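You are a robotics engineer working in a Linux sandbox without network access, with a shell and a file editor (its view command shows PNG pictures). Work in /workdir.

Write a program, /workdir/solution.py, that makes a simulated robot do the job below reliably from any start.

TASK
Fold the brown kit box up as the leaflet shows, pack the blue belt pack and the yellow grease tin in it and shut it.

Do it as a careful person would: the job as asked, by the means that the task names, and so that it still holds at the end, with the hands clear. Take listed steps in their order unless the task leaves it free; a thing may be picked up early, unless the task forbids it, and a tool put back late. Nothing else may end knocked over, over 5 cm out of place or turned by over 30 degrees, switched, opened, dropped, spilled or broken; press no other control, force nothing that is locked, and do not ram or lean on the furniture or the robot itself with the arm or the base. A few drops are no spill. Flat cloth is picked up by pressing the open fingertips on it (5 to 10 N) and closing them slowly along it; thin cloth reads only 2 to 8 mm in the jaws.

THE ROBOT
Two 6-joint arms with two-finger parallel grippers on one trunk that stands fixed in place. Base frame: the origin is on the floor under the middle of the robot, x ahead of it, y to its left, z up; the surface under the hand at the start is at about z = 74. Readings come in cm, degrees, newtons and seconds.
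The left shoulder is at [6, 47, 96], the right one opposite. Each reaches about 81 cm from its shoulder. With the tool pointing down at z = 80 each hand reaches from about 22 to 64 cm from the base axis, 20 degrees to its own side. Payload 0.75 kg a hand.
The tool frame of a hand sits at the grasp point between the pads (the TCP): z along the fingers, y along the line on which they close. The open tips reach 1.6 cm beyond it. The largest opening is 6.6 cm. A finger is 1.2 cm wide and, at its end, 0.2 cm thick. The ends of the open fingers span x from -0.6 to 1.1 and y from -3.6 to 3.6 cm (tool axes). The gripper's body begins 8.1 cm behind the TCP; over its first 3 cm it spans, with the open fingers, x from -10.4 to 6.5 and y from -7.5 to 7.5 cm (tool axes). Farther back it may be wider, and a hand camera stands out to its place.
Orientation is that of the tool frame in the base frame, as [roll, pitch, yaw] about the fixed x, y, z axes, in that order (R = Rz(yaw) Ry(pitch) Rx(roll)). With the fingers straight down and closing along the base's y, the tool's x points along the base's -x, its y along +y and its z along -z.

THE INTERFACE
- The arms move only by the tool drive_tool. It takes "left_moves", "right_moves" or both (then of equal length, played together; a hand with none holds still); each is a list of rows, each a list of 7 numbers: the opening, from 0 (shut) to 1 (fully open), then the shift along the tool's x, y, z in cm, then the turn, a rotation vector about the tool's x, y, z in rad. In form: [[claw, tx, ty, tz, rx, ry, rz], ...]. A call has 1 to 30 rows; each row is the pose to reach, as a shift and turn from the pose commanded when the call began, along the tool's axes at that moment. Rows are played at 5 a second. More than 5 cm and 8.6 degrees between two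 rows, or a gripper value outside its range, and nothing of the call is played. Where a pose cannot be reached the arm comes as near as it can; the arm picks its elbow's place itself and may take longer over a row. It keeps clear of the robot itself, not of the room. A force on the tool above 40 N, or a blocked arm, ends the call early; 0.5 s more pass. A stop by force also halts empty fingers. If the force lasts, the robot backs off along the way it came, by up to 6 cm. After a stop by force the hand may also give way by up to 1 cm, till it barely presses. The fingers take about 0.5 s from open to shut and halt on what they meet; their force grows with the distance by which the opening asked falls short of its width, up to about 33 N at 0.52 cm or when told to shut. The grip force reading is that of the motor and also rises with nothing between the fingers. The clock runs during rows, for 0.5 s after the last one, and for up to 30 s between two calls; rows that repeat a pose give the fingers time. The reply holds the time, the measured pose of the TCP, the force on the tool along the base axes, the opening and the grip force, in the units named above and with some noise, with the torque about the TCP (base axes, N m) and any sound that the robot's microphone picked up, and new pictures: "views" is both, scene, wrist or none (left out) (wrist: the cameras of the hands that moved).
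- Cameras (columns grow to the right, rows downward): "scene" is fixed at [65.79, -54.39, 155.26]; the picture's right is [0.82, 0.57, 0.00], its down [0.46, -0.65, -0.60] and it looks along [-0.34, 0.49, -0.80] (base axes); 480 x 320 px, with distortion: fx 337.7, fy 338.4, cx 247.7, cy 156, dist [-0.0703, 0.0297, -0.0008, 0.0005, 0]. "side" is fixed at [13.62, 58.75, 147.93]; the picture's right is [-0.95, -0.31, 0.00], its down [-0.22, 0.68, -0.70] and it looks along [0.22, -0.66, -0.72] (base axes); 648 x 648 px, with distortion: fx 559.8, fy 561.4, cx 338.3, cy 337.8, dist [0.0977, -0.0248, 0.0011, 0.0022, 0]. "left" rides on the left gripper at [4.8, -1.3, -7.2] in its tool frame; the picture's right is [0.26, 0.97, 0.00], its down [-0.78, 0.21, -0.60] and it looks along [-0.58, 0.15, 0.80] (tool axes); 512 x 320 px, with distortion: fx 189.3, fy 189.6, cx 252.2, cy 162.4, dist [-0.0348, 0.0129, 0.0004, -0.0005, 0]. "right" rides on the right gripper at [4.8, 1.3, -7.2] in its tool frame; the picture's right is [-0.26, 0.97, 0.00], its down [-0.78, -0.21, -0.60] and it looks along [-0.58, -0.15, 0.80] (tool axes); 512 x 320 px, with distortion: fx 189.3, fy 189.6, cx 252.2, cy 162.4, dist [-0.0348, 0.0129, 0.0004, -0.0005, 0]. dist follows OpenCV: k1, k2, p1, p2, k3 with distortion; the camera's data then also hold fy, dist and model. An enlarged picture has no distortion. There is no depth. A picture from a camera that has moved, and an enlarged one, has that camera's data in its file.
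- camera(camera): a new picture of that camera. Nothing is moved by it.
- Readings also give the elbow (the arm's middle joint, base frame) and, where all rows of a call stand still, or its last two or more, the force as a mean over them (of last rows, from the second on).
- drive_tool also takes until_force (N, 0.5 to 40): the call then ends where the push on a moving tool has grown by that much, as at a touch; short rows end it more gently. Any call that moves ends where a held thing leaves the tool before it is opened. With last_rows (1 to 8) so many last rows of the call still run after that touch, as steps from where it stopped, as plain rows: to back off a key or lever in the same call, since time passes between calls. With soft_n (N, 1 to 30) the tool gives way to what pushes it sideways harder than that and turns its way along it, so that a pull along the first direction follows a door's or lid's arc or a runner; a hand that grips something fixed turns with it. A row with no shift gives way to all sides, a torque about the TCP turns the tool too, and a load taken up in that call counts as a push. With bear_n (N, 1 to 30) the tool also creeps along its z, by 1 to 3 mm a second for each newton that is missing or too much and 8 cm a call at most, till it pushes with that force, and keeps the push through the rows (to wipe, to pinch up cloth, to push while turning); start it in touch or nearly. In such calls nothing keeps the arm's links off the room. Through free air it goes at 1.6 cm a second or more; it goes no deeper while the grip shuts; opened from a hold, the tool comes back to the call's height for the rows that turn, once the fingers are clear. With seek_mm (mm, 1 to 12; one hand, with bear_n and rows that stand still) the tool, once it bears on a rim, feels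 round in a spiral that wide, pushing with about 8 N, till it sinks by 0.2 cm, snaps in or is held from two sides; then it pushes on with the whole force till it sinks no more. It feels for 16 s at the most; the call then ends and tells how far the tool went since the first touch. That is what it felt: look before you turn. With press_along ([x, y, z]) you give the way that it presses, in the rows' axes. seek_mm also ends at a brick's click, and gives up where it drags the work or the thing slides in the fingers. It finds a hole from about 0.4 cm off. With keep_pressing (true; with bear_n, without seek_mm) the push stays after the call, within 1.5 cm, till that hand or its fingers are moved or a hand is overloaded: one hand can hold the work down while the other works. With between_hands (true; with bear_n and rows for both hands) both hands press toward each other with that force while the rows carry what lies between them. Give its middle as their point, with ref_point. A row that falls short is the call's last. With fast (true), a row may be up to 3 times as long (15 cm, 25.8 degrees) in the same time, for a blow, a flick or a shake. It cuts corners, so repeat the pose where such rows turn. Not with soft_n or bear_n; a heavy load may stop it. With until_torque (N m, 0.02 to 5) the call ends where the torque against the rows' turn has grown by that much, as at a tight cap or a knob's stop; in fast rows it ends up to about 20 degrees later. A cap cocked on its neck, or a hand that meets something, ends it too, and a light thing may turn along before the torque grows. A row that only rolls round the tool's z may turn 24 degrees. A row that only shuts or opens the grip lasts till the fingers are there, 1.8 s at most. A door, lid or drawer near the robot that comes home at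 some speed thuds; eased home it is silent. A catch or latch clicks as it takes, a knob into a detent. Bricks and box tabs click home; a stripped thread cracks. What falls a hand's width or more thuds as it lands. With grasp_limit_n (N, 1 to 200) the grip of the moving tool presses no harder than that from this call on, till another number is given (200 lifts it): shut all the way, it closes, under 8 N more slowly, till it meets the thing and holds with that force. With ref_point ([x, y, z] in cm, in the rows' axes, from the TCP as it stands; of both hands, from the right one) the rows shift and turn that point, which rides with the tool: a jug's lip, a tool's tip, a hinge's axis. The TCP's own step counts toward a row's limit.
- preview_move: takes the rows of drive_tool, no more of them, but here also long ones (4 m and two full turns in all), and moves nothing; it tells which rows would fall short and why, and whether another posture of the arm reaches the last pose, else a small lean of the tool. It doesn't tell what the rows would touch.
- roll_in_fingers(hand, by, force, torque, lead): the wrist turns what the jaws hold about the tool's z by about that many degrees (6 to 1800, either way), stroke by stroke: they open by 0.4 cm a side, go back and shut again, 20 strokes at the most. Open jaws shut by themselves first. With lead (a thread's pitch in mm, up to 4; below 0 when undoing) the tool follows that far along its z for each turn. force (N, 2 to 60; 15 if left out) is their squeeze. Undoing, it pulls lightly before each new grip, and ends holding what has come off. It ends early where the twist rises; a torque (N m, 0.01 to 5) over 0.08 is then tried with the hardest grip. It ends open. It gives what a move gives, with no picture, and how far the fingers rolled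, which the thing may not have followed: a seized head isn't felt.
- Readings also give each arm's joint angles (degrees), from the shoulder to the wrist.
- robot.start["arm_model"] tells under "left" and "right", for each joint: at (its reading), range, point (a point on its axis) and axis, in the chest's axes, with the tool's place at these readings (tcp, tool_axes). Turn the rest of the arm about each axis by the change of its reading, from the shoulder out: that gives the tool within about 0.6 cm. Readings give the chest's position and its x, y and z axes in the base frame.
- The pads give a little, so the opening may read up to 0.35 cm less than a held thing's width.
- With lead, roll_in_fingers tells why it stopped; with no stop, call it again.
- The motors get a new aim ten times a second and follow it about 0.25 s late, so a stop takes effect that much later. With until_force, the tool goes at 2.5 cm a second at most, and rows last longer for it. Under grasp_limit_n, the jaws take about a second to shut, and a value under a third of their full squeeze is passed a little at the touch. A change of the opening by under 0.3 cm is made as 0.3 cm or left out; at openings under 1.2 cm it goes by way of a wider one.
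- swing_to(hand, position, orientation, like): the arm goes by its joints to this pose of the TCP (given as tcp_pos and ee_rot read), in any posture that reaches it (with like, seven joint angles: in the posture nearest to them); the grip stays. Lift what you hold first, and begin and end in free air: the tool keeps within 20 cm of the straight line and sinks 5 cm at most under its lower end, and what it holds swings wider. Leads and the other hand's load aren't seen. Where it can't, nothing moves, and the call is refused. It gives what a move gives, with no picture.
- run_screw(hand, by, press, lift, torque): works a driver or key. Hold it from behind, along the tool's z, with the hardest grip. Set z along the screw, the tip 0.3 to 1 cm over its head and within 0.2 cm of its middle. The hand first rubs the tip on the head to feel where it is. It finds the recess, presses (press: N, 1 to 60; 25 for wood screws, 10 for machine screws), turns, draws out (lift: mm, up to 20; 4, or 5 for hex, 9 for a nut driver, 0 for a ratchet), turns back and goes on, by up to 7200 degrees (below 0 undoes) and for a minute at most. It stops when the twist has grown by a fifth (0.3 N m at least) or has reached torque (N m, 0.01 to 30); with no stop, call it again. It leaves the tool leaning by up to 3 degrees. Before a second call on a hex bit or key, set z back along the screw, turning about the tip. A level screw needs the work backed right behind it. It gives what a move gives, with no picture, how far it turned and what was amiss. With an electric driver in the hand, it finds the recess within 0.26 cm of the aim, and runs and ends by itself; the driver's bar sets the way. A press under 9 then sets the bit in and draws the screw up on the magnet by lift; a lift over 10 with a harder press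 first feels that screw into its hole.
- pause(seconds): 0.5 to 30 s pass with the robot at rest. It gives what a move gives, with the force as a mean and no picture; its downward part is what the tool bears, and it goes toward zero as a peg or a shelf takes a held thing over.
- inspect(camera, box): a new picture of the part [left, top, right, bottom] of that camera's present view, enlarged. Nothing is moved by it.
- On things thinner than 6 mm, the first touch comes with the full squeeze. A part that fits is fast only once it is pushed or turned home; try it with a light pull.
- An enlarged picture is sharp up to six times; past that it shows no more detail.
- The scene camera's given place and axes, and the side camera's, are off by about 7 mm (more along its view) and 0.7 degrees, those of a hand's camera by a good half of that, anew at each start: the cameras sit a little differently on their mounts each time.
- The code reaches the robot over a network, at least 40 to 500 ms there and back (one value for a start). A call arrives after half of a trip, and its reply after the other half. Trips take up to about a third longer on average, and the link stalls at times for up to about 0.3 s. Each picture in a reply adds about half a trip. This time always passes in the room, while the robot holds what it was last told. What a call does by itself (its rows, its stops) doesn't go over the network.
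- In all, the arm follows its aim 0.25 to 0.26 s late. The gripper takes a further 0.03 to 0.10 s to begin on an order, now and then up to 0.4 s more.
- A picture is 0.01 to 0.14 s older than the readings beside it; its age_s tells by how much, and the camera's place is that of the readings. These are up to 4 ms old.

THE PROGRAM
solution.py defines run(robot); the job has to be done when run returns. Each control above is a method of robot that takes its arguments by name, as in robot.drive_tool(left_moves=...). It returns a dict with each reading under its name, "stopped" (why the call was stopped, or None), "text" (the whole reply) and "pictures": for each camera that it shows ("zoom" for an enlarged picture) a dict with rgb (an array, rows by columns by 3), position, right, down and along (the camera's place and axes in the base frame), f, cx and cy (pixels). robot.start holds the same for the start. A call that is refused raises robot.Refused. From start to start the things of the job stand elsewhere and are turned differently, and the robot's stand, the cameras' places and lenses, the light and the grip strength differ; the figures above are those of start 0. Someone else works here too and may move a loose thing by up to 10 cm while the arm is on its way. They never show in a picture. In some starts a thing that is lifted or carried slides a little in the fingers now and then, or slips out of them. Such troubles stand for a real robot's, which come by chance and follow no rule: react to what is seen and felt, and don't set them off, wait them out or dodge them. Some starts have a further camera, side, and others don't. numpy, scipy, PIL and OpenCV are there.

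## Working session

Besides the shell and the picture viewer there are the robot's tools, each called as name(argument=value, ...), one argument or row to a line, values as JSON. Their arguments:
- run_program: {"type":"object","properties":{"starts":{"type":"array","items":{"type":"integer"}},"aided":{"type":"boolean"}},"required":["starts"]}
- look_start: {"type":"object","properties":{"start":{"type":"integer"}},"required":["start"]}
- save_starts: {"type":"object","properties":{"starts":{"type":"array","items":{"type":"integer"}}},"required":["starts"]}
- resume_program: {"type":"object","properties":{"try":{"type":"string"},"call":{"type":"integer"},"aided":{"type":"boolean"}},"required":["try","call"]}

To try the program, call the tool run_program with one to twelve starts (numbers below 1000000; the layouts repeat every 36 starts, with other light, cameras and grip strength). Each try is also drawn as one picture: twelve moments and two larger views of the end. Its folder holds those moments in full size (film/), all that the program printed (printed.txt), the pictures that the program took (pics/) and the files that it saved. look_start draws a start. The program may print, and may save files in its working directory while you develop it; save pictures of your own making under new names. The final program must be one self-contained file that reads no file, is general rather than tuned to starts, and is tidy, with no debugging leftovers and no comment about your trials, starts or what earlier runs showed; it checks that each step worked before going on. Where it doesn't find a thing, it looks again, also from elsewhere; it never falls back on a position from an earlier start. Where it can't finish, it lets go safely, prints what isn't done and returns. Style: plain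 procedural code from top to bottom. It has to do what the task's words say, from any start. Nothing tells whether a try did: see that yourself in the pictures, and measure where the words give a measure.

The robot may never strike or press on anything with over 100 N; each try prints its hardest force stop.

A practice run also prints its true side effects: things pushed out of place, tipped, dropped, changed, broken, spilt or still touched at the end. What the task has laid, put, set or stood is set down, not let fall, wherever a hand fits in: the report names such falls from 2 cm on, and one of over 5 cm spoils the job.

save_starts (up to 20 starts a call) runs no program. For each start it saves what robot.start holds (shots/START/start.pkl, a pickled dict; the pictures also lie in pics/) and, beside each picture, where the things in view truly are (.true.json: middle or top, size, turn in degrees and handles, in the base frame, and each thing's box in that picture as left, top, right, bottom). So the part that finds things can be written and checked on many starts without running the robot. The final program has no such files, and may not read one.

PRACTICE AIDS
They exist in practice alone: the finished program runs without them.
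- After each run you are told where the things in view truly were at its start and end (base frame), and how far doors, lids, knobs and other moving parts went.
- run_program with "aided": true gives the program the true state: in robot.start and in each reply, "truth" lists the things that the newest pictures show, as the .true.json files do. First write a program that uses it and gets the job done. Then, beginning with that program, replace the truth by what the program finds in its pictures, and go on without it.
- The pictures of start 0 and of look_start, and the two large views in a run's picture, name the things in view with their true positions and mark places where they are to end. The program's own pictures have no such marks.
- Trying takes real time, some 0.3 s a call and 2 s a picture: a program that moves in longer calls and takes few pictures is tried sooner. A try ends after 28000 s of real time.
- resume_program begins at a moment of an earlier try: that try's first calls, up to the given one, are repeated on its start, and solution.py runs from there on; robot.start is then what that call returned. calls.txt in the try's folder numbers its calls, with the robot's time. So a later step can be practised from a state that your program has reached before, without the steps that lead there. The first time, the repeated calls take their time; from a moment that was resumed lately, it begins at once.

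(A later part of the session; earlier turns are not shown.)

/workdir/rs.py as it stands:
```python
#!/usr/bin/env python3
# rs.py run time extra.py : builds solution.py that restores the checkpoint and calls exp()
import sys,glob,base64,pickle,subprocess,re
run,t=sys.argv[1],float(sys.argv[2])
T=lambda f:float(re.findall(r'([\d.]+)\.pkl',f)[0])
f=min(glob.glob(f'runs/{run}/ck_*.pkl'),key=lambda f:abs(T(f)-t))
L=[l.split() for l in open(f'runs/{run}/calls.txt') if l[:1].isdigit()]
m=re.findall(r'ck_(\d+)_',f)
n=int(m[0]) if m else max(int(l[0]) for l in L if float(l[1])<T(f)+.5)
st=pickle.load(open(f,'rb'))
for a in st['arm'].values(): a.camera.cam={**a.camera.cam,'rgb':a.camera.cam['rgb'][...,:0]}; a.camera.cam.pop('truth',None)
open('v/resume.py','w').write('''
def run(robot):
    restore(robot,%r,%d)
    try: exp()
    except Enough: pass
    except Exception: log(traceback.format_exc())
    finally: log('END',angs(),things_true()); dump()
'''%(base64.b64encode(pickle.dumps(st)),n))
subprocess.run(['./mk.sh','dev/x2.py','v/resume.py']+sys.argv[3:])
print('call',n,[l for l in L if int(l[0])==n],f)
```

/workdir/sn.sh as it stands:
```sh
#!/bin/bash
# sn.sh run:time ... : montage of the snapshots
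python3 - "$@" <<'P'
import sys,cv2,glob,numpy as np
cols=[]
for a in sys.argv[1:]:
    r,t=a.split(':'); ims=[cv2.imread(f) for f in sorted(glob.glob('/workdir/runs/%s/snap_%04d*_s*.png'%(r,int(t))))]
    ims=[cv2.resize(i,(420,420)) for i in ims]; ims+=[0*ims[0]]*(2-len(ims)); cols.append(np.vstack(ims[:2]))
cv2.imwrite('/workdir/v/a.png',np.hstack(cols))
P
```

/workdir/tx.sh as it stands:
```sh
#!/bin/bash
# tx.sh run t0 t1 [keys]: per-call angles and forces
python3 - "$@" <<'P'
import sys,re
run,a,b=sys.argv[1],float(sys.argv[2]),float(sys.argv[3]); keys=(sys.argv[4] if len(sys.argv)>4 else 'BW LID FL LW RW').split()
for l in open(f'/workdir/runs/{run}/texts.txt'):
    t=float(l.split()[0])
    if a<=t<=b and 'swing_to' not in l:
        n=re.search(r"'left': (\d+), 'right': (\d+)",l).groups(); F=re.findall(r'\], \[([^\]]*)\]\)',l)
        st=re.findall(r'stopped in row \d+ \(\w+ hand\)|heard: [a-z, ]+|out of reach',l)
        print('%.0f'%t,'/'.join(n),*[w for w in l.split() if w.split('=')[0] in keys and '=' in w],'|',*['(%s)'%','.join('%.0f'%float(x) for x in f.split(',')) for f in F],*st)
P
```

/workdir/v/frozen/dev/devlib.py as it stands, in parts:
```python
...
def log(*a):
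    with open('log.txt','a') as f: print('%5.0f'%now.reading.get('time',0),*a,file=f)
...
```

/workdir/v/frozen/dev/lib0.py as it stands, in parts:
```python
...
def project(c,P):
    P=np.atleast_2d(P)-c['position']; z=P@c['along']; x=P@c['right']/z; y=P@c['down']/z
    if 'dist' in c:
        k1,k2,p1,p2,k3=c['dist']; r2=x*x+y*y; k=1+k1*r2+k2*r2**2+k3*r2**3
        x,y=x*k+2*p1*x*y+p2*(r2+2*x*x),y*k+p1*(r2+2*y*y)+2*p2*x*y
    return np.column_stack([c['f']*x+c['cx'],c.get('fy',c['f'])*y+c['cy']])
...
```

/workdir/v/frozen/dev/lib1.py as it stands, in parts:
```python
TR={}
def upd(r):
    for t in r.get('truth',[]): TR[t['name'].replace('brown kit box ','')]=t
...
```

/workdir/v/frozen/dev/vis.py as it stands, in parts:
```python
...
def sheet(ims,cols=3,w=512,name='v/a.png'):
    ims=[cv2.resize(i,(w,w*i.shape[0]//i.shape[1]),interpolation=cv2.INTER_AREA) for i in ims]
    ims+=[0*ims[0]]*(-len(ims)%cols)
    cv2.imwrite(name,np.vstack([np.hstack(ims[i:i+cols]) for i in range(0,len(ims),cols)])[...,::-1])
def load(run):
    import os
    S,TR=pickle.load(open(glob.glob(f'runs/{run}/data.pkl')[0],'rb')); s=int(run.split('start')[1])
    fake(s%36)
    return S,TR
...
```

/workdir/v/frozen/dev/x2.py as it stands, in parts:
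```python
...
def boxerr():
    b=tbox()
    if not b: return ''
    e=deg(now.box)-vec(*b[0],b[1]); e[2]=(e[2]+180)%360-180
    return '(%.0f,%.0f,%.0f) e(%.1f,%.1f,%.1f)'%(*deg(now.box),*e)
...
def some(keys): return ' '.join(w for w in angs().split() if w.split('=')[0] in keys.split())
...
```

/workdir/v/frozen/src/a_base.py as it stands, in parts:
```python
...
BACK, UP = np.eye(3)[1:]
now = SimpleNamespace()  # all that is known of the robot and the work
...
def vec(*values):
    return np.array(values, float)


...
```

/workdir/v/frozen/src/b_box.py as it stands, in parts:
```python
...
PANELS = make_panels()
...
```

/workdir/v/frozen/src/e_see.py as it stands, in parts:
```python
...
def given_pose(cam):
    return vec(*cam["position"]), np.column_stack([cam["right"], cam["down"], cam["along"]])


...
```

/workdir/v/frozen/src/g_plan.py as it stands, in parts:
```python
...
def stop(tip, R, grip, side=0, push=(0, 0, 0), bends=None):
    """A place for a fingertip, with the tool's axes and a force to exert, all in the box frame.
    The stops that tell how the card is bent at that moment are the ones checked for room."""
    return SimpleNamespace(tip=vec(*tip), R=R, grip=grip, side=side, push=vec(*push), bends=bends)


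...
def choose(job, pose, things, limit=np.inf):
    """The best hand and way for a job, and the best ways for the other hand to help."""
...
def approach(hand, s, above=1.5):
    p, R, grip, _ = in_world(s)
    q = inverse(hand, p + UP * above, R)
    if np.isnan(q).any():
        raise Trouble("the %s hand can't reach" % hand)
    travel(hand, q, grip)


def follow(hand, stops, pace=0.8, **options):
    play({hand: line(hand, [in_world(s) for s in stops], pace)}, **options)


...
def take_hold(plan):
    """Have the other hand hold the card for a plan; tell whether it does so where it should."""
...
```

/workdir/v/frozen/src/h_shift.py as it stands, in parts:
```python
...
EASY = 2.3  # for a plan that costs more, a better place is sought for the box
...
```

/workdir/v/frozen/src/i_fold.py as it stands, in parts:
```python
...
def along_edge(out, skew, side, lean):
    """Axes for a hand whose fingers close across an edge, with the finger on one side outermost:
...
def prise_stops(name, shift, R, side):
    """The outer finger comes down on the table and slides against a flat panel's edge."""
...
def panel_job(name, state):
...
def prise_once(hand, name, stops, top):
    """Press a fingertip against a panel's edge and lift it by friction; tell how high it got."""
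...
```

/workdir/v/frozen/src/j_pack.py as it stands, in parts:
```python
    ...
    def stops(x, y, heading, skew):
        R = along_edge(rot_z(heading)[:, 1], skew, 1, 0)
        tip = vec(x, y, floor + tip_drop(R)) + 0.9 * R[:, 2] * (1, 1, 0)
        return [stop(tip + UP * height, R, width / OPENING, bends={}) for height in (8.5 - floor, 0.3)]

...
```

```bash
cd /workdir && cat > v/q6.py <<'P'
exec(open('dev/vis.py').read())
ims=[]
for s in (3,2,9,12):
    st=pickle.load(open(f'shots/{s}/start.pkl','rb')); cam=st['pictures']['scene']
    im=cv2.resize(np.clip(255*(cam['rgb']/255.)**0.45,0,255).astype(np.uint8),None,fx=2,fy=2)
    eye,axes=given_pose(cam)
    for z,c in ((74,(255,0,0)),(77,(255,255,0)),(80,(0,255,0)),(83.5,(0,0,255))):
        for y in range(-60,60,4):
            u=project(cam,(vec(17,y,z)-eye)@axes); cv2.circle(im,(int(2*u[0]),int(2*u[1])),1,c,-1)
    ims.append(im)
sheet(ims,2,800)
P
python3 v/q6.py
```

```text
(no output)
```

View /workdir/v/a.png

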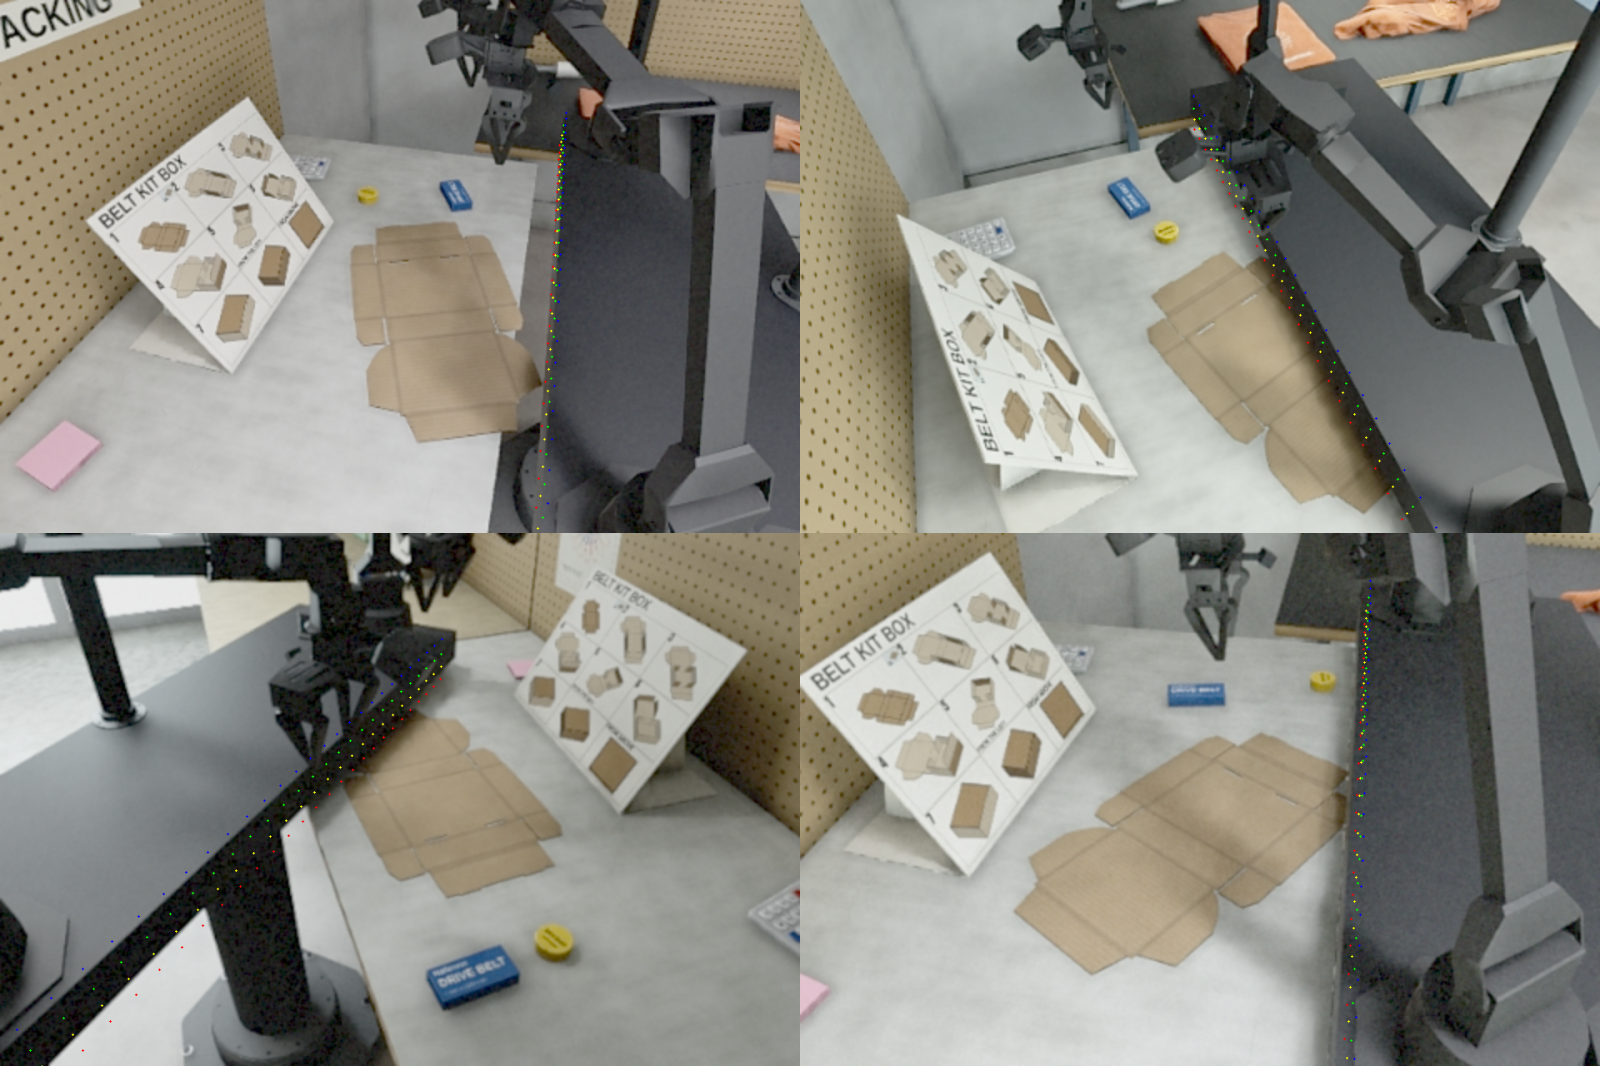

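```bash
cd /workdir && ./tx.sh 083_start39 1022 1173 "W LW RW FL BW LID" | cut -c1-200; ./sn.sh 083_start39:1105 083_start39:1173 083_start39:658
```

```text
1026 0/16 LW=89 RW=89 FL=66 W=0.0/5.5 | (-2,2,12) (2,2,1)
1030 0/12 LW=89 RW=89 FL=76 W=0.0/0.2 | (-2,3,13) (1,-1,2)
1037 0/30 LID=10 LW=89 RW=89 FL=25 W=0.0/0.2 | (-1,2,12) (7,6,1)
1043 0/26 LW=89 RW=89 FL=58 W=0.0/3.0 | (-1,2,11) (-0,0,-4)
1046 0/7 LW=89 RW=89 FL=58 W=0.0/6.6 | (-1,1,13) (5,2,-2)
1049 0/8 LW=89 RW=89 FL=58 W=0.0/0.0 | (0,1,12) (1,-1,2)
1056 0/30 BW=66 LID=7 LW=89 RW=89 FL=58 W=0.0/0.0 | (-0,1,12) (-0,-1,-5)
1060 0/18 BW=90 LID=52 LW=89 RW=89 FL=58 W=0.0/0.0 | (-1,0,12) (-5,-4,4)
1067 30/0 BW=90 LID=52 LW=89 RW=89 FL=58 W=0.0/0.0 | (-4,4,2) (-4,-4,3)
1069 6/0 BW=85 LID=60 LW=89 RW=89 FL=102 W=0.0/0.0 | (-4,7,3) (-3,-2,2)
1070 3/3 BW=83 LID=63 LW=89 RW=89 FL=111 W=0.0/0.0 | (-5,8,2) (-3,-4,3)
1072 6/6 BW=85 LID=72 LW=89 RW=89 FL=102 W=0.0/0.0 | (1,2,2) (-3,-4,3)
1073 5/5 BW=87 LID=75 LW=89 RW=89 FL=93 W=0.0/0.0 | (-0,2,3) (-8,-8,8)
1075 4/4 BW=90 LID=71 LW=89 RW=89 FL=96 W=0.0/0.0 | (1,2,3) (-8,-11,16)
1076 0/2 BW=90 LID=71 LW=89 RW=89 FL=96 W=0.0/0.0 | (-0,2,4) (-5,-10,17)
1079 13/0 BW=90 LID=71 LW=89 RW=89 FL=96 W=0.0/0.0 | (5,-4,-4) (-7,-9,17)
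1086 0/30 BW=50 LID=40 LW=89 RW=89 FL=64 W=0.0/0.0 | (3,-3,-3) (7,2,-2)
1088 0/7 BW=50 LID=40 LW=89 RW=89 FL=64 W=0.0/0.0 | (3,-4,-2) (-6,0,0)
1092 18/0 BW=50 LID=40 LW=89 RW=89 FL=64 W=6.6/0.0 | (4,-2,1) (-5,-0,1)
1095 0/9 BW=50 LID=40 LW=89 RW=89 FL=64 W=6.6/6.6 | (3,-1,2) (4,1,2)
1100 14/0 BW=50 LID=40 LW=89 RW=89 FL=64 W=6.6/6.6 | (-3,5,0) (4,1,1)
1105 0/14 BW=50 LID=40 LW=89 RW=89 FL=64 W=6.6/6.6 | (-2,3,1) (0,1,3)
1110 0/11 BW=50 LID=40 LW=89 RW=89 FL=64 W=6.6/6.6 | (-1,3,0) (-0,1,2)
1113 15/0 BW=50 LID=40 LW=89 RW=89 FL=64 W=0.0/6.6 | (-4,4,2) (-0,1,2)
1115 4/0 BW=50 LID=40 LW=89 RW=89 FL=64 W=0.0/6.6 | (-3,3,3) (0,1,2)
1116 5/0 BW=50 LID=40 LW=89 RW=89 FL=64 W=0.0/6.6 | (-2,3,14) (-0,1,1)
1122 0/23 BW=50 LID=40 LW=89 RW=89 FL=64 W=0.0/6.6 | (-2,3,14) (0,1,3)
1128 0/25 BW=50 LID=40 LW=89 RW=89 FL=64 W=0.0/0.0 | (-4,3,14) (1,0,2)
1134 0/26 BW=77 LID=57 LW=91 RW=91 FL=64 W=0.0/0.0 | (-2,4,14) (-3,-7,16)
1135 0/2 BW=79 LID=57 LW=91 RW=91 FL=64 W=0.0/0.0 | (-2,5,13) (-0,-4,14)
1142 30/0 BW=84 LID=59 LW=90 RW=90 FL=64 W=0.0/0.0 | (-3,4,2) (1,0,3)
1144 6/0 BW=83 LID=63 LW=90 RW=90 FL=95 W=0.0/0.0 | (-5,7,3) (1,0,2)
1145 3/3 BW=84 LID=65 LW=90 RW=90 FL=97 W=0.0/0.0 | (-6,8,2) (-1,-1,2)
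1147 6/6 BW=86 LID=74 LW=90 RW=90 FL=80 W=0.0/0.0 | (0,0,3) (-2,-2,2)
1149 5/5 BW=86 LID=80 LW=90 RW=90 FL=70 W=0.0/0.0 | (1,-1,2) (-3,-3,4)
1150 4/4 BW=88 LID=82 LW=90 RW=90 FL=63 W=0.0/0.0 | (0,-2,3) (-4,-2,4)
1153 13/0 BW=88 LID=82 LW=90 RW=90 FL=63 W=0.0/0.0 | (5,-4,-4) (-4,-3,3)
1156 0/8 BW=90 LID=86 LW=89 RW=89 FL=28 W=0.0/0.0 | (4,-4,-3) (-7,-6,9)
1157 0/2 BW=90 LID=87 LW=89 RW=89 FL=25 W=0.0/0.0 | (4,-3,-3) (-4,-4,10)
1158 0/2 BW=90 LID=88 LW=89 RW=89 FL=13 W=0.0/0.0 | (4,-4,-2) (-3,-2,10)
1161 0/11 BW=90 LID=83 LW=89 RW=89 FL=38 W=0.0/0.0 | (3,-4,-2) (0,-0,-4)
1165 18/0 BW=90 LID=83 LW=89 RW=89 FL=38 W=6.6/0.0 | (4,-2,2) (2,0,-2)
1168 0/11 BW=90 LID=83 LW=89 RW=89 FL=38 W=6.6/6.6 | (3,-2,1) (4,1,0)
1173 0/10 BW=90 LID=83 LW=89 RW=89 FL=38 W=6.6/6.6 | (2,-1,0) (-5,-3,-1)
```

View /workdir/v/a.png

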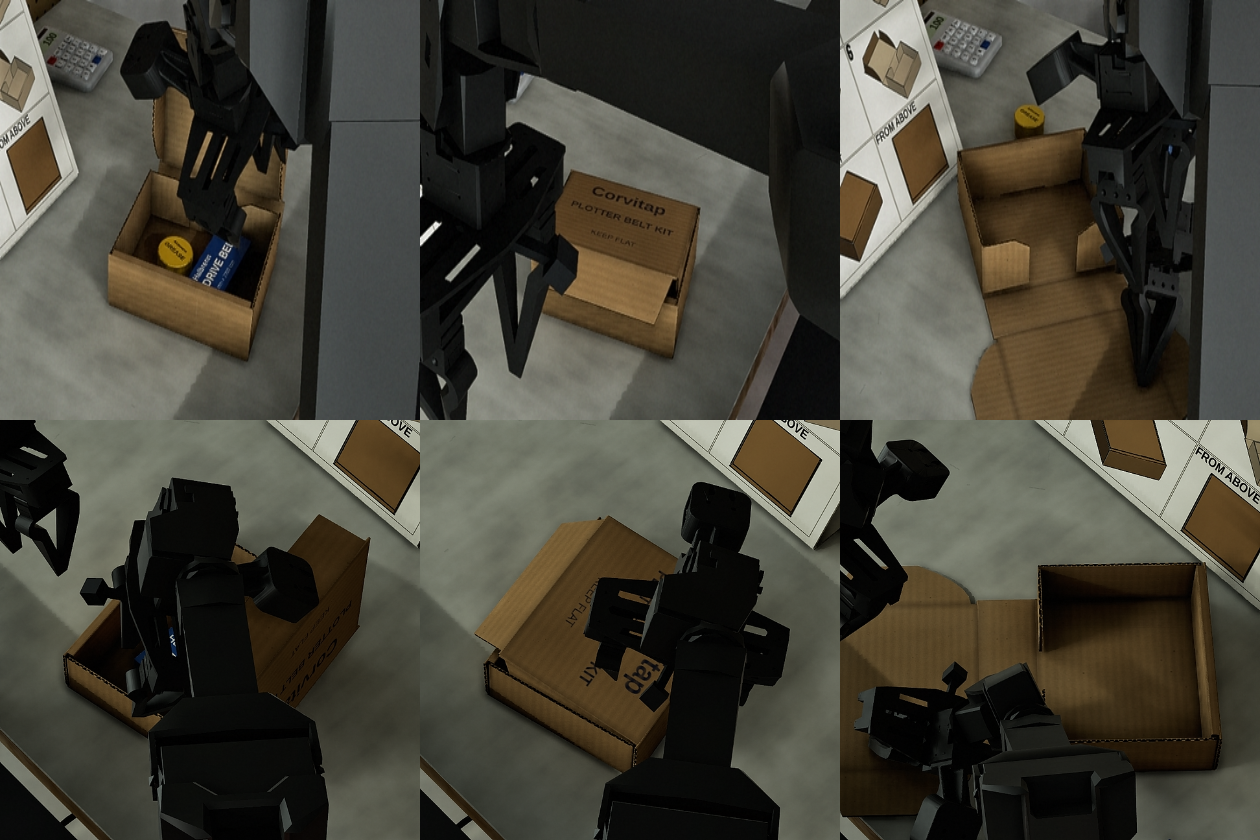

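```bash
cd /workdir && ./tx.sh 083_start39 620 703 "W LW RW FL BW LID" | cut -c1-200; grep -h "prise" runs/0[6-8]*/log.txt | awk '{print $3}' | sort -n | uniq -c | tr '\n' ';'
```

```text
623 0/14 W=6.6/0.0 | (0,-1,-0) (-5,-5,3)
624 0/4 W=6.6/0.0 | (1,-0,0) (-5,-6,5)
626 0/5 W=6.6/0.0 | (1,-1,0) (-4,-7,20)
629 10/0 W=6.6/0.0 | (-6,4,-0) (-3,-7,21)
631 6/0 W=6.6/0.0 | (1,-1,0) (-4,-8,21)
633 4/0 W=6.6/0.0 | (-2,1,6) (-3,-7,20)
634 3/3 W=6.6/0.0 | (4,6,7) (-3,-7,20)
636 5/5 RW=9 W=6.6/0.0 | (9,2,-6) (-7,-10,21)
637 3/3 W=6.6/0.0 | (3,-3,-4) (-7,-7,18)
639 7/7 W=6.6/0.0 | (0,0,-4) (-1,-2,19)
641 6/0 W=6.6/0.0 | (0,2,9) (-1,0,16)
642 3/3 W=6.6/0.0 | (6,5,7) (-4,-3,17)
644 5/5 RW=8 W=6.6/0.0 | (8,3,-5) (-4,-6,17)
645 3/3 W=6.6/0.0 | (2,-3,-3) (-5,-5,16)
647 7/7 W=6.6/0.0 | (-1,-1,-4) (1,1,17)
649 6/0 W=6.6/0.0 | (0,1,8) (2,1,16)
650 3/3 W=6.6/0.0 | (5,5,8) (-2,-2,17)
652 5/5 RW=9 W=6.6/0.0 | (9,2,-5) (-8,-8,19)
653 3/3 W=6.6/0.0 | (2,-2,-3) (-8,-9,19)
655 7/7 W=6.6/0.0 | (-1,-0,-4) (1,-0,18)
658 10/0 W=6.6/0.0 | (-1,0,-4) (1,0,18)
662 0/1 W=6.6/0.0 | (0,0,-2) (-4,-10,22)
664 9/0 W=6.6/0.0 | (1,-1,2) (-5,-10,22)
666 4/0 W=6.5/0.0 | (-1,1,10) (-3,-9,21)
667 3/3 W=6.6/0.0 | (4,4,6) (-5,-10,23)
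669 5/5 RW=9 W=6.6/0.0 | (11,2,-6) (-9,-14,22)
670 3/3 W=6.6/0.0 | (5,-5,-3) (-7,-10,18)
672 7/7 W=6.6/0.0 | (-4,3,1) (1,0,16)
674 6/0 W=6.6/0.0 | (-1,2,7) (2,2,17)
675 3/3 W=6.6/0.0 | (4,4,3) (-2,-3,18)
677 5/5 RW=10 W=6.6/0.0 | (11,3,-6) (-5,-8,19)
678 3/3 RW=18 W=6.6/0.0 | (10,4,-6) (-6,-8,18)
679 3/3 RW=7 W=6.6/0.0 | (1,-3,-4) (-5,-5,16)
681 7/7 RW=7 W=6.6/0.0 | (-4,3,1) (2,2,17)
684 7/0 RW=7 W=6.6/0.0 | (-3,2,7) (2,3,16)
685 3/3 RW=7 W=6.6/0.0 | (2,2,-1) (-2,-4,20)
686 5/5 RW=18 W=6.6/0.0 | (7,2,-5) (-5,-7,18)
688 3/3 RW=33 W=6.6/0.0 | (9,2,-5) (-4,-7,18)
689 3/3 RW=48 W=6.6/0.0 | (6,3,-2) (-4,-7,18)
690 3/3 RW=58 W=6.6/0.0 | (3,4,-3) (-0,-1,17)
692 5/5 RW=27 W=6.6/0.0 | (-3,1,-1) (0,0,15)
698 29/0 RW=172 W=6.6/0.0 | (-1,7,7) (1,1,16)
700 8/0 RW=89 W=6.6/0.0 | (-0,-2,-3) (0,0,16)
703 7/0 RW=89 W=6.6/0.0 | (-0,0,-3) (0,0,16)
      3 0;      6 11;      1 12;      2 13;      1 20;      2 25;      1 26;      1 28;      2 38;      1 49;      2 51;      3 52;      6 53;      2 54;      1 55;      4 56;     11 57;      6 58;      7 59;      3 60;      3 61;      2 62;      1 63;      1 66;      1 69;      1 70;      6 71;      2 72;      2 74;      1 75;      2 76;
```

```bash
cd /workdir && cat dev/ed.py; cat > dev/y91.py <<'P'
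def exp():
    global PRISE_FORCE
    plan=choose(panel_job(('wing',1),now.angles),now.box,now.things,EASY); log(plan.cost,plan.hand,plan.stops[0].tip,plan.stops[0].R[:,2])
    take_hold(plan); name=('wing',1); out=PANELS[name].out; side=plan.stops[0].side
    for lean,shift in ((7,-3),(14,-3),(21,-3),(7,-1),(0,-3)):
        R=along_edge(out,0,side,lean); stops=prise_stops(name,shift,R,side)
        for f in (12,16,9):
            PRISE_FORCE=f; approach(plan.hand,stops[0],1.2)
            upd(now.robot.camera(camera='scene'))
            a=prise_once(plan.hand,name,stops,26); log('lean',lean,'shift',shift,'F',f,'->%.0f'%a,some('RW'),boxerr())
            if TR['right lid wing']['now']>1.5:
                s=stop((12.5,22,0.5),R,1,side,-3*UP); follow(plan.hand,[stop((12.5,22,3),R,1,side),s]); follow(plan.hand,[stop((12.5,22,3),R,1,side)])
P
./rs.py 083_start39 611 dev/y91.py
```

```text
def sub(f,a,b):
    s=open(f).read(); assert s.count(a)>=1,(f,a); open(f,'w').write(s.replace(a,b))
def between(f,a,b,new):
    s=open(f).read(); i=s.index(a); j=s.index(b,i) if b else len(s); open(f,'w').write(s[:i]+new+s[j:])
call 237 [['237', '611.0', 's', 'camera']] runs/083_start39/ck_237_611.pkl
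```

resume_program(
  try="083_start39",
  call=237,
  aided=true,
)

```text
start 39: the program ran to its end; ended at 821 s after 140 calls; force stops 0; side effects: kit box lid is still touched; picture: runs/086_start39/film.png
truly, at the start (base frame, cm): brown kit box middle [39.1, 1.7, 74.1], turned 22.0 degrees; blue belt pack middle [39.9, -28.1, 75.0], turned -62.0 degrees; brown kit box inside top [39.0, 1.9, 74.3], turned 22.0 degrees; yellow grease tin middle [59.2, -22.9, 75.0], turned 170.0 degrees; brown kit box inner wall middle [45.2, -13.3, 74.1], turned to -0.0 degrees (shut 90.0, open 0.0); brown kit box left front ear middle [32.0, -12.2, 74.1], turned to -0.0 degrees (shut 90.0, open 0.0); brown kit box wall top middle [44.1, -10.6, 74.1], turned to -0.0 degrees (shut 90.0, open 0.0); brown kit box front wall middle [43.0, -7.8, 74.1], turned to -0.0 degrees (shut 90.0, open 0.0); brown kit box left back ear middle [24.3, 6.8, 74.1], turned to 0.0 degrees (shut 90.0, open 0.0); brown kit box back wall middle [35.2, 11.3, 74.1], turned to -0.0 degrees (shut 90.0, open 0.0); brown kit box left side middle [28.1, -2.7, 74.1], turned to 0.0 degrees (shut 90.0, open 0.0); brown kit box left lid wing middle [21.4, 16.6, 74.1], turned to 0.0 degrees (shut 90.0, open 0.0); brown kit box lid middle [31.5, 20.4, 74.1], turned to -0.0 degrees (shut 90.0, open 0.0); brown kit box right front ear middle [53.9, -3.3, 74.1], turned to -0.0 degrees (shut 90.0, open 0.0); brown kit box right back ear middle [46.1, 15.7, 74.1], turned to 0.0 degrees (shut 90.0, open 0.0); brown kit box right side middle [50.0, 6.2, 74.1], turned to -0.0 degrees (shut 90.0, open 0.0)
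truly, at the end (base frame, cm): brown kit box middle [48.7, -7.7, 74.2], turned 49.0 degrees; brown kit box inside top [48.6, -7.6, 74.3], turned 49.0 degrees; yellow grease tin middle [59.2, -22.9, 75.0], turned 170.0 degrees; brown kit box right lid wing middle [40.3, 13.8, 74.5], turned to 9.8 degrees (shut 90.0, open 0.0); brown kit box left lid wing middle [26.3, -2.4, 74.2], turned to 1.3 degrees (shut 90.0, open 0.0); brown kit box lid middle [33.5, 5.5, 74.1], turned to 0.0 degrees (shut 90.0, open 0.0); brown kit box lid flap middle [26.5, 11.6, 74.2], turned to 0.3 degrees (shut 90.0, open 0.0); brown kit box back wall middle [40.9, -0.9, 74.1], turned to -0.1 degrees (shut 90.0, open 0.0); brown kit box right back ear middle [47.3, 1.8, 76.9], turned to 90.1 degrees (shut 90.0, open 0.0); brown kit box left back ear middle [39.2, -7.6, 76.8], turned to 90.7 degrees (shut 90.0, open 0.0); brown kit box right side middle [54.8, -0.7, 76.8], turned to 89.0 degrees (shut 90.0, open 0.0); brown kit box left side middle [42.7, -14.6, 76.8], turned to 89.4 degrees (shut 90.0, open 0.0); brown kit box inner wall middle [54.0, -12.3, 77.0], turned to 99.0 degrees (shut 90.0, open 0.0); brown kit box wall top middle [54.3, -12.5, 79.5], turned to 80.1 degrees (shut 90.0, open 0.0); leaflet middle [73.4, 8.7, 87.3], turned -91.0 degrees
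truly, parts that move: brown kit box inner wall turns from 90 (shut) to 0 (open) degrees: -0 at the start, -0 to 135.4 on the way, 99 at the end; brown kit box left front ear turns from 90 (shut) to 0 (open) degrees: -0 at the start, -78.9 to 172 on the way, 89.6 at the end; brown kit box wall top turns from 90 (shut) to 0 (open) degrees: -0 at the start, -0 to 81.6 on the way, 80.1 at the end; brown kit box front wall turns from 90 (shut) to 0 (open) degrees: -0 at the start, -0.2 to 90.5 on the way, 89.6 at the end; brown kit box left back ear turns from 90 (shut) to 0 (open) degrees: 0 at the start, -78.9 to 172 on the way, 90.7 at the end; brown kit box back wall turns from 90 (shut) to 0 (open) degrees: -0 at the start, -0.8 to 0.4 on the way, -0.1 at the end; brown kit box left side turns from 90 (shut) to 0 (open) degrees: 0 at the start, 0 to 161.6 on the way, 89.4 at the end; brown kit box left lid wing turns from 90 (shut) to 0 (open) degrees: 0 at the start, 0 to 1.5 on the way, 1.3 at the end
```

```bash
cd /workdir; cat runs/086_start39/log.txt | cut -c1-150
```

```text
  611 0.9672052106277255 left [14.05 23.    0.35] [-0.12  0.   -0.99]
  611 PLAN w+ l 1.0 (14.1,23) (-0.1,0) 1 hold (-6,22.5) (0.3,0.6)
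  638   prise 11
  638 lean 7 shift -3 F 12 ->11  (48,-8,48) e(-0.2,0.3,0.7)
  647   prise 23
  647 lean 7 shift -3 F 16 ->23 RW=2 (48,-8,48) e(-0.3,-0.1,-0.3)
  660   prise 24
  660 lean 7 shift -3 F 9 ->24 RW=2 (48,-8,48) e(-0.3,-0.1,-0.3)
  673   prise 25
  673 lean 14 shift -3 F 12 ->25 RW=4 (48,-8,48) e(-0.3,-0.1,-0.3)
  686   prise 25
  686 lean 14 shift -3 F 16 ->25 RW=10 (48,-8,48) e(-0.3,-0.1,-1.3)
  699   prise 28
  699 lean 14 shift -3 F 9 ->28 RW=10 (48,-8,48) e(-0.4,-0.3,-1.3)
  712   prise 25
  712 lean 21 shift -3 F 12 ->25 RW=11 (48,-8,48) e(-0.4,-0.4,-1.3)
  726   prise 15
  726 lean 21 shift -3 F 16 ->15 RW=26 (48,-8,48) e(-0.4,-0.4,-1.3)
  738   prise 31
  738 lean 21 shift -3 F 9 ->31 RW=18 (48,-8,48) e(-0.4,-0.4,-1.3)
  750   prise 0
  750 lean 7 shift -1 F 12 ->0 RW=18 (48,-8,48) e(-0.4,-0.3,-1.3)
  764   prise 17
  764 lean 7 shift -1 F 16 ->17 RW=17 (48,-8,48) e(-0.4,-0.4,-1.3)
  777   prise 31
  777 lean 7 shift -1 F 9 ->31 RW=17 (48,-8,48) e(-0.4,-0.3,-1.3)
  790   prise 16
  790 lean 0 shift -3 F 12 ->16 RW=16 (48,-8,48) e(-0.4,-0.3,-1.3)
  804   prise 20
  804 lean 0 shift -3 F 16 ->20 RW=17 (48,-8,48) e(-0.3,-0.3,-1.3)
  817   prise 17
  817 lean 0 shift -3 F 9 ->17 RW=17 (48,-8,48) e(-0.3,-0.3,-1.3)
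  821 END LS=89 RS=89 LF=90 LB=91 RB=90 FW=90 WT=80 IW=99 LW=1 RW=10 [([39.9, -28.1, 75.0], -62.0, 0), ([59.2, -22.9, 75.0], 170.0, 0)]
```

```bash
cd /workdir && for r in 083_start37 083_start58; do grep -E "PLAN lid|DONE lid" runs/$r/log.txt | cut -c1-150; t=$(grep "DONE lid" runs/$r/log.txt | awk '{print $1}'); ./tx.sh $r $((t-52)) $((t-12)) "LW RW FL BW LID" | cut -c1-200; done; grep -l "DONE lid\|FAILED lid" runs/*/log.txt | tr '\n' ' '; grep -h "DONE lid\|FAILED lid" runs/*/log.txt | cut -c1-100
```

```text
 1100 PLAN lid l 0.7 (0,28.7) (-0,-0.3) 0 hold (0,-6.9) (-0.4,0.7)
 1195 DONE lid LB=90/90 BW=88/87 LID=93/90 LW=88/132 RW=90/83 FL=87/90 (39,7,-18) e(-0.4,0.0,-0.2)
1144 7/0 LW=88 RW=90 FL=67 | (6,-2,-0) (0,2,11)
1148 10/0 LW=88 RW=90 FL=67 | (-5,-1,4) (1,2,11)
1155 30/0 BW=66 LID=8 LW=88 RW=90 FL=67 | (-0,2,-4) (-0,-1,11)
1159 18/0 BW=90 LID=55 LW=88 RW=90 FL=67 | (-4,4,4) (1,2,9)
1166 0/30 BW=90 LID=52 LW=88 RW=90 FL=67 | (-4,3,3) (-5,-4,2)
1168 0/6 BW=90 LID=53 LW=88 RW=90 FL=104 | (-4,4,2) (-5,-7,3)
1169 3/3 BW=89 LID=56 LW=88 RW=90 FL=117 | (-3,4,4) (-6,-8,2)
1171 6/6 BW=85 LID=69 LW=88 RW=90 FL=112 | (-2,5,4) (1,-0,2)
1173 5/5 BW=86 LID=78 LW=88 RW=90 FL=102 | (-4,5,4) (-1,-1,2)
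1174 4/4 BW=87 LID=84 LW=88 RW=90 FL=93 | (-4,4,4) (1,0,2)
1178 0/13 BW=87 LID=84 LW=88 RW=90 FL=93 | (-2,2,3) (4,4,-4)
1180 8/0 BW=88 LID=93 LW=88 RW=90 FL=87 | (-4,4,6) (4,5,-4)
1183 11/0 BW=88 LID=93 LW=88 RW=90 FL=87 | (1,-1,-4) (4,4,-3)
 1009 PLAN lid l 1.0 (0,28.7) (-0.2,-0.3) 0 hold (0,-6.9) (-0.4,0.7)
 1109 DONE lid BW=88/88 LID=93/90 LW=88/107 RW=88/86 FL=87/90 (33,12,341) e(0.3,-0.1,-0.2)
1058 26/0 LW=88 RW=89 FL=68 | (-1,-1,-4) (1,2,10)
1061 7/0 LW=88 RW=89 FL=68 | (5,-1,0) (1,2,11)
1064 8/0 LW=88 RW=89 FL=68 | (-5,-1,2) (0,2,10)
1071 30/0 BW=66 LID=8 LW=88 RW=89 FL=67 | (-0,2,-3) (-0,-0,12)
1075 18/0 BW=90 LID=55 LW=88 RW=89 FL=67 | (-6,4,4) (1,2,11)
1081 0/30 BW=90 LID=53 LW=88 RW=89 FL=67 | (-3,3,2) (-4,-6,2)
1083 0/6 BW=89 LID=55 LW=88 RW=89 FL=106 | (-4,2,4) (-5,-9,2)
1084 3/3 BW=88 LID=56 LW=88 RW=89 FL=118 | (-2,3,3) (-5,-10,2)
1086 6/6 BW=85 LID=70 LW=88 RW=89 FL=115 | (-2,4,4) (-0,-1,3)
1088 5/5 BW=86 LID=76 LW=88 RW=88 FL=111 | (-1,3,3) (0,-1,3)
1089 4/4 BW=87 LID=83 LW=88 RW=88 FL=93 | (-4,3,2) (0,2,2)
1092 0/13 BW=87 LID=83 LW=88 RW=88 FL=93 | (-4,4,3) (4,5,-4)
1094 8/0 BW=88 LID=93 LW=88 RW=88 FL=87 | (-3,4,3) (4,4,-4)
runs/064_start32/log.txt runs/068_start25/log.txt runs/068_start3/log.txt runs/068_start32/log.txt runs/069_start32/log.txt runs/070_start32/log.txt runs/073_start32/log.txt runs/083_start37/log.txt runs/083_start39/log.txt runs/083_start58/log.txt  1096 FAILED lid BW=4/4 LID=37/36 LW=81/78 FL=65/90 (34,-5,-25) e(0.2,-0.2,-0.5)
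 1463 FAILED lid BW=53/51 LID=57/58 LW=92/90 RW=89/87 FL=-6/68 (46,5,2) e(0.3,0.5,0.4)
 1261 FAILED lid WT=94/90 IW=85/90 RW=89/89 (47,8,-7) e(-0.1,0.4,0.1)
 1310 FAILED lid  (47,8,-7) e(-0.1,0.3,-0.0)
 1360 FAILED lid  (47,8,-7) e(-0.0,0.4,-0.1)
 1455 FAILED lid LB=89/100 BW=58/56 LID=55/57 FL=9/70 (47,10,-10) e(-0.1,0.1,0.4)
 1130 DONE lid BW=88/90 LID=90/90 RW=100/93 FL=90/90 (34,-10,-9) e(0.1,-0.2,-0.5)
 1091 FAILED lid LS=90/90 RS=91/90 LF=90/90 RF=90/90 LB=89/91 RB=89/90 FW=90/90 WT=90/90 IW=90/90 BW
 1088 FAILED lid LS=90/90 RS=91/90 LF=90/90 RF=0/90 LB=87/91 RB=88/91 FW=90/90 WT=86/90 IW=93/90 BW=
 1068 DONE lid LS=90/90 RS=91/90 LF=90/90 RF=0/90 LB=90/91 RB=90/91 FW=90/90 WT=94/90 IW=86/90 BW=88
 1195 DONE lid LB=90/90 BW=88/87 LID=93/90 LW=88/132 RW=90/83 FL=87/90 (39,7,-18) e(-0.4,0.0,-0.2)
 1105 FAILED lid BW=50/50 LID=40/39 LW=89/91 RW=89/105 (40,-6,191) e(-0.1,0.1,0.1)
 1173 FAILED lid BW=90/91 LID=83/82 LW=89/85 FL=38/64 (42,-8,194) e(-0.0,0.1,-0.2)
 1109 DONE lid BW=88/88 LID=93/90 LW=88/107 RW=88/86 FL=87/90 (33,12,341) e(0.3,-0.1,-0.2)
```

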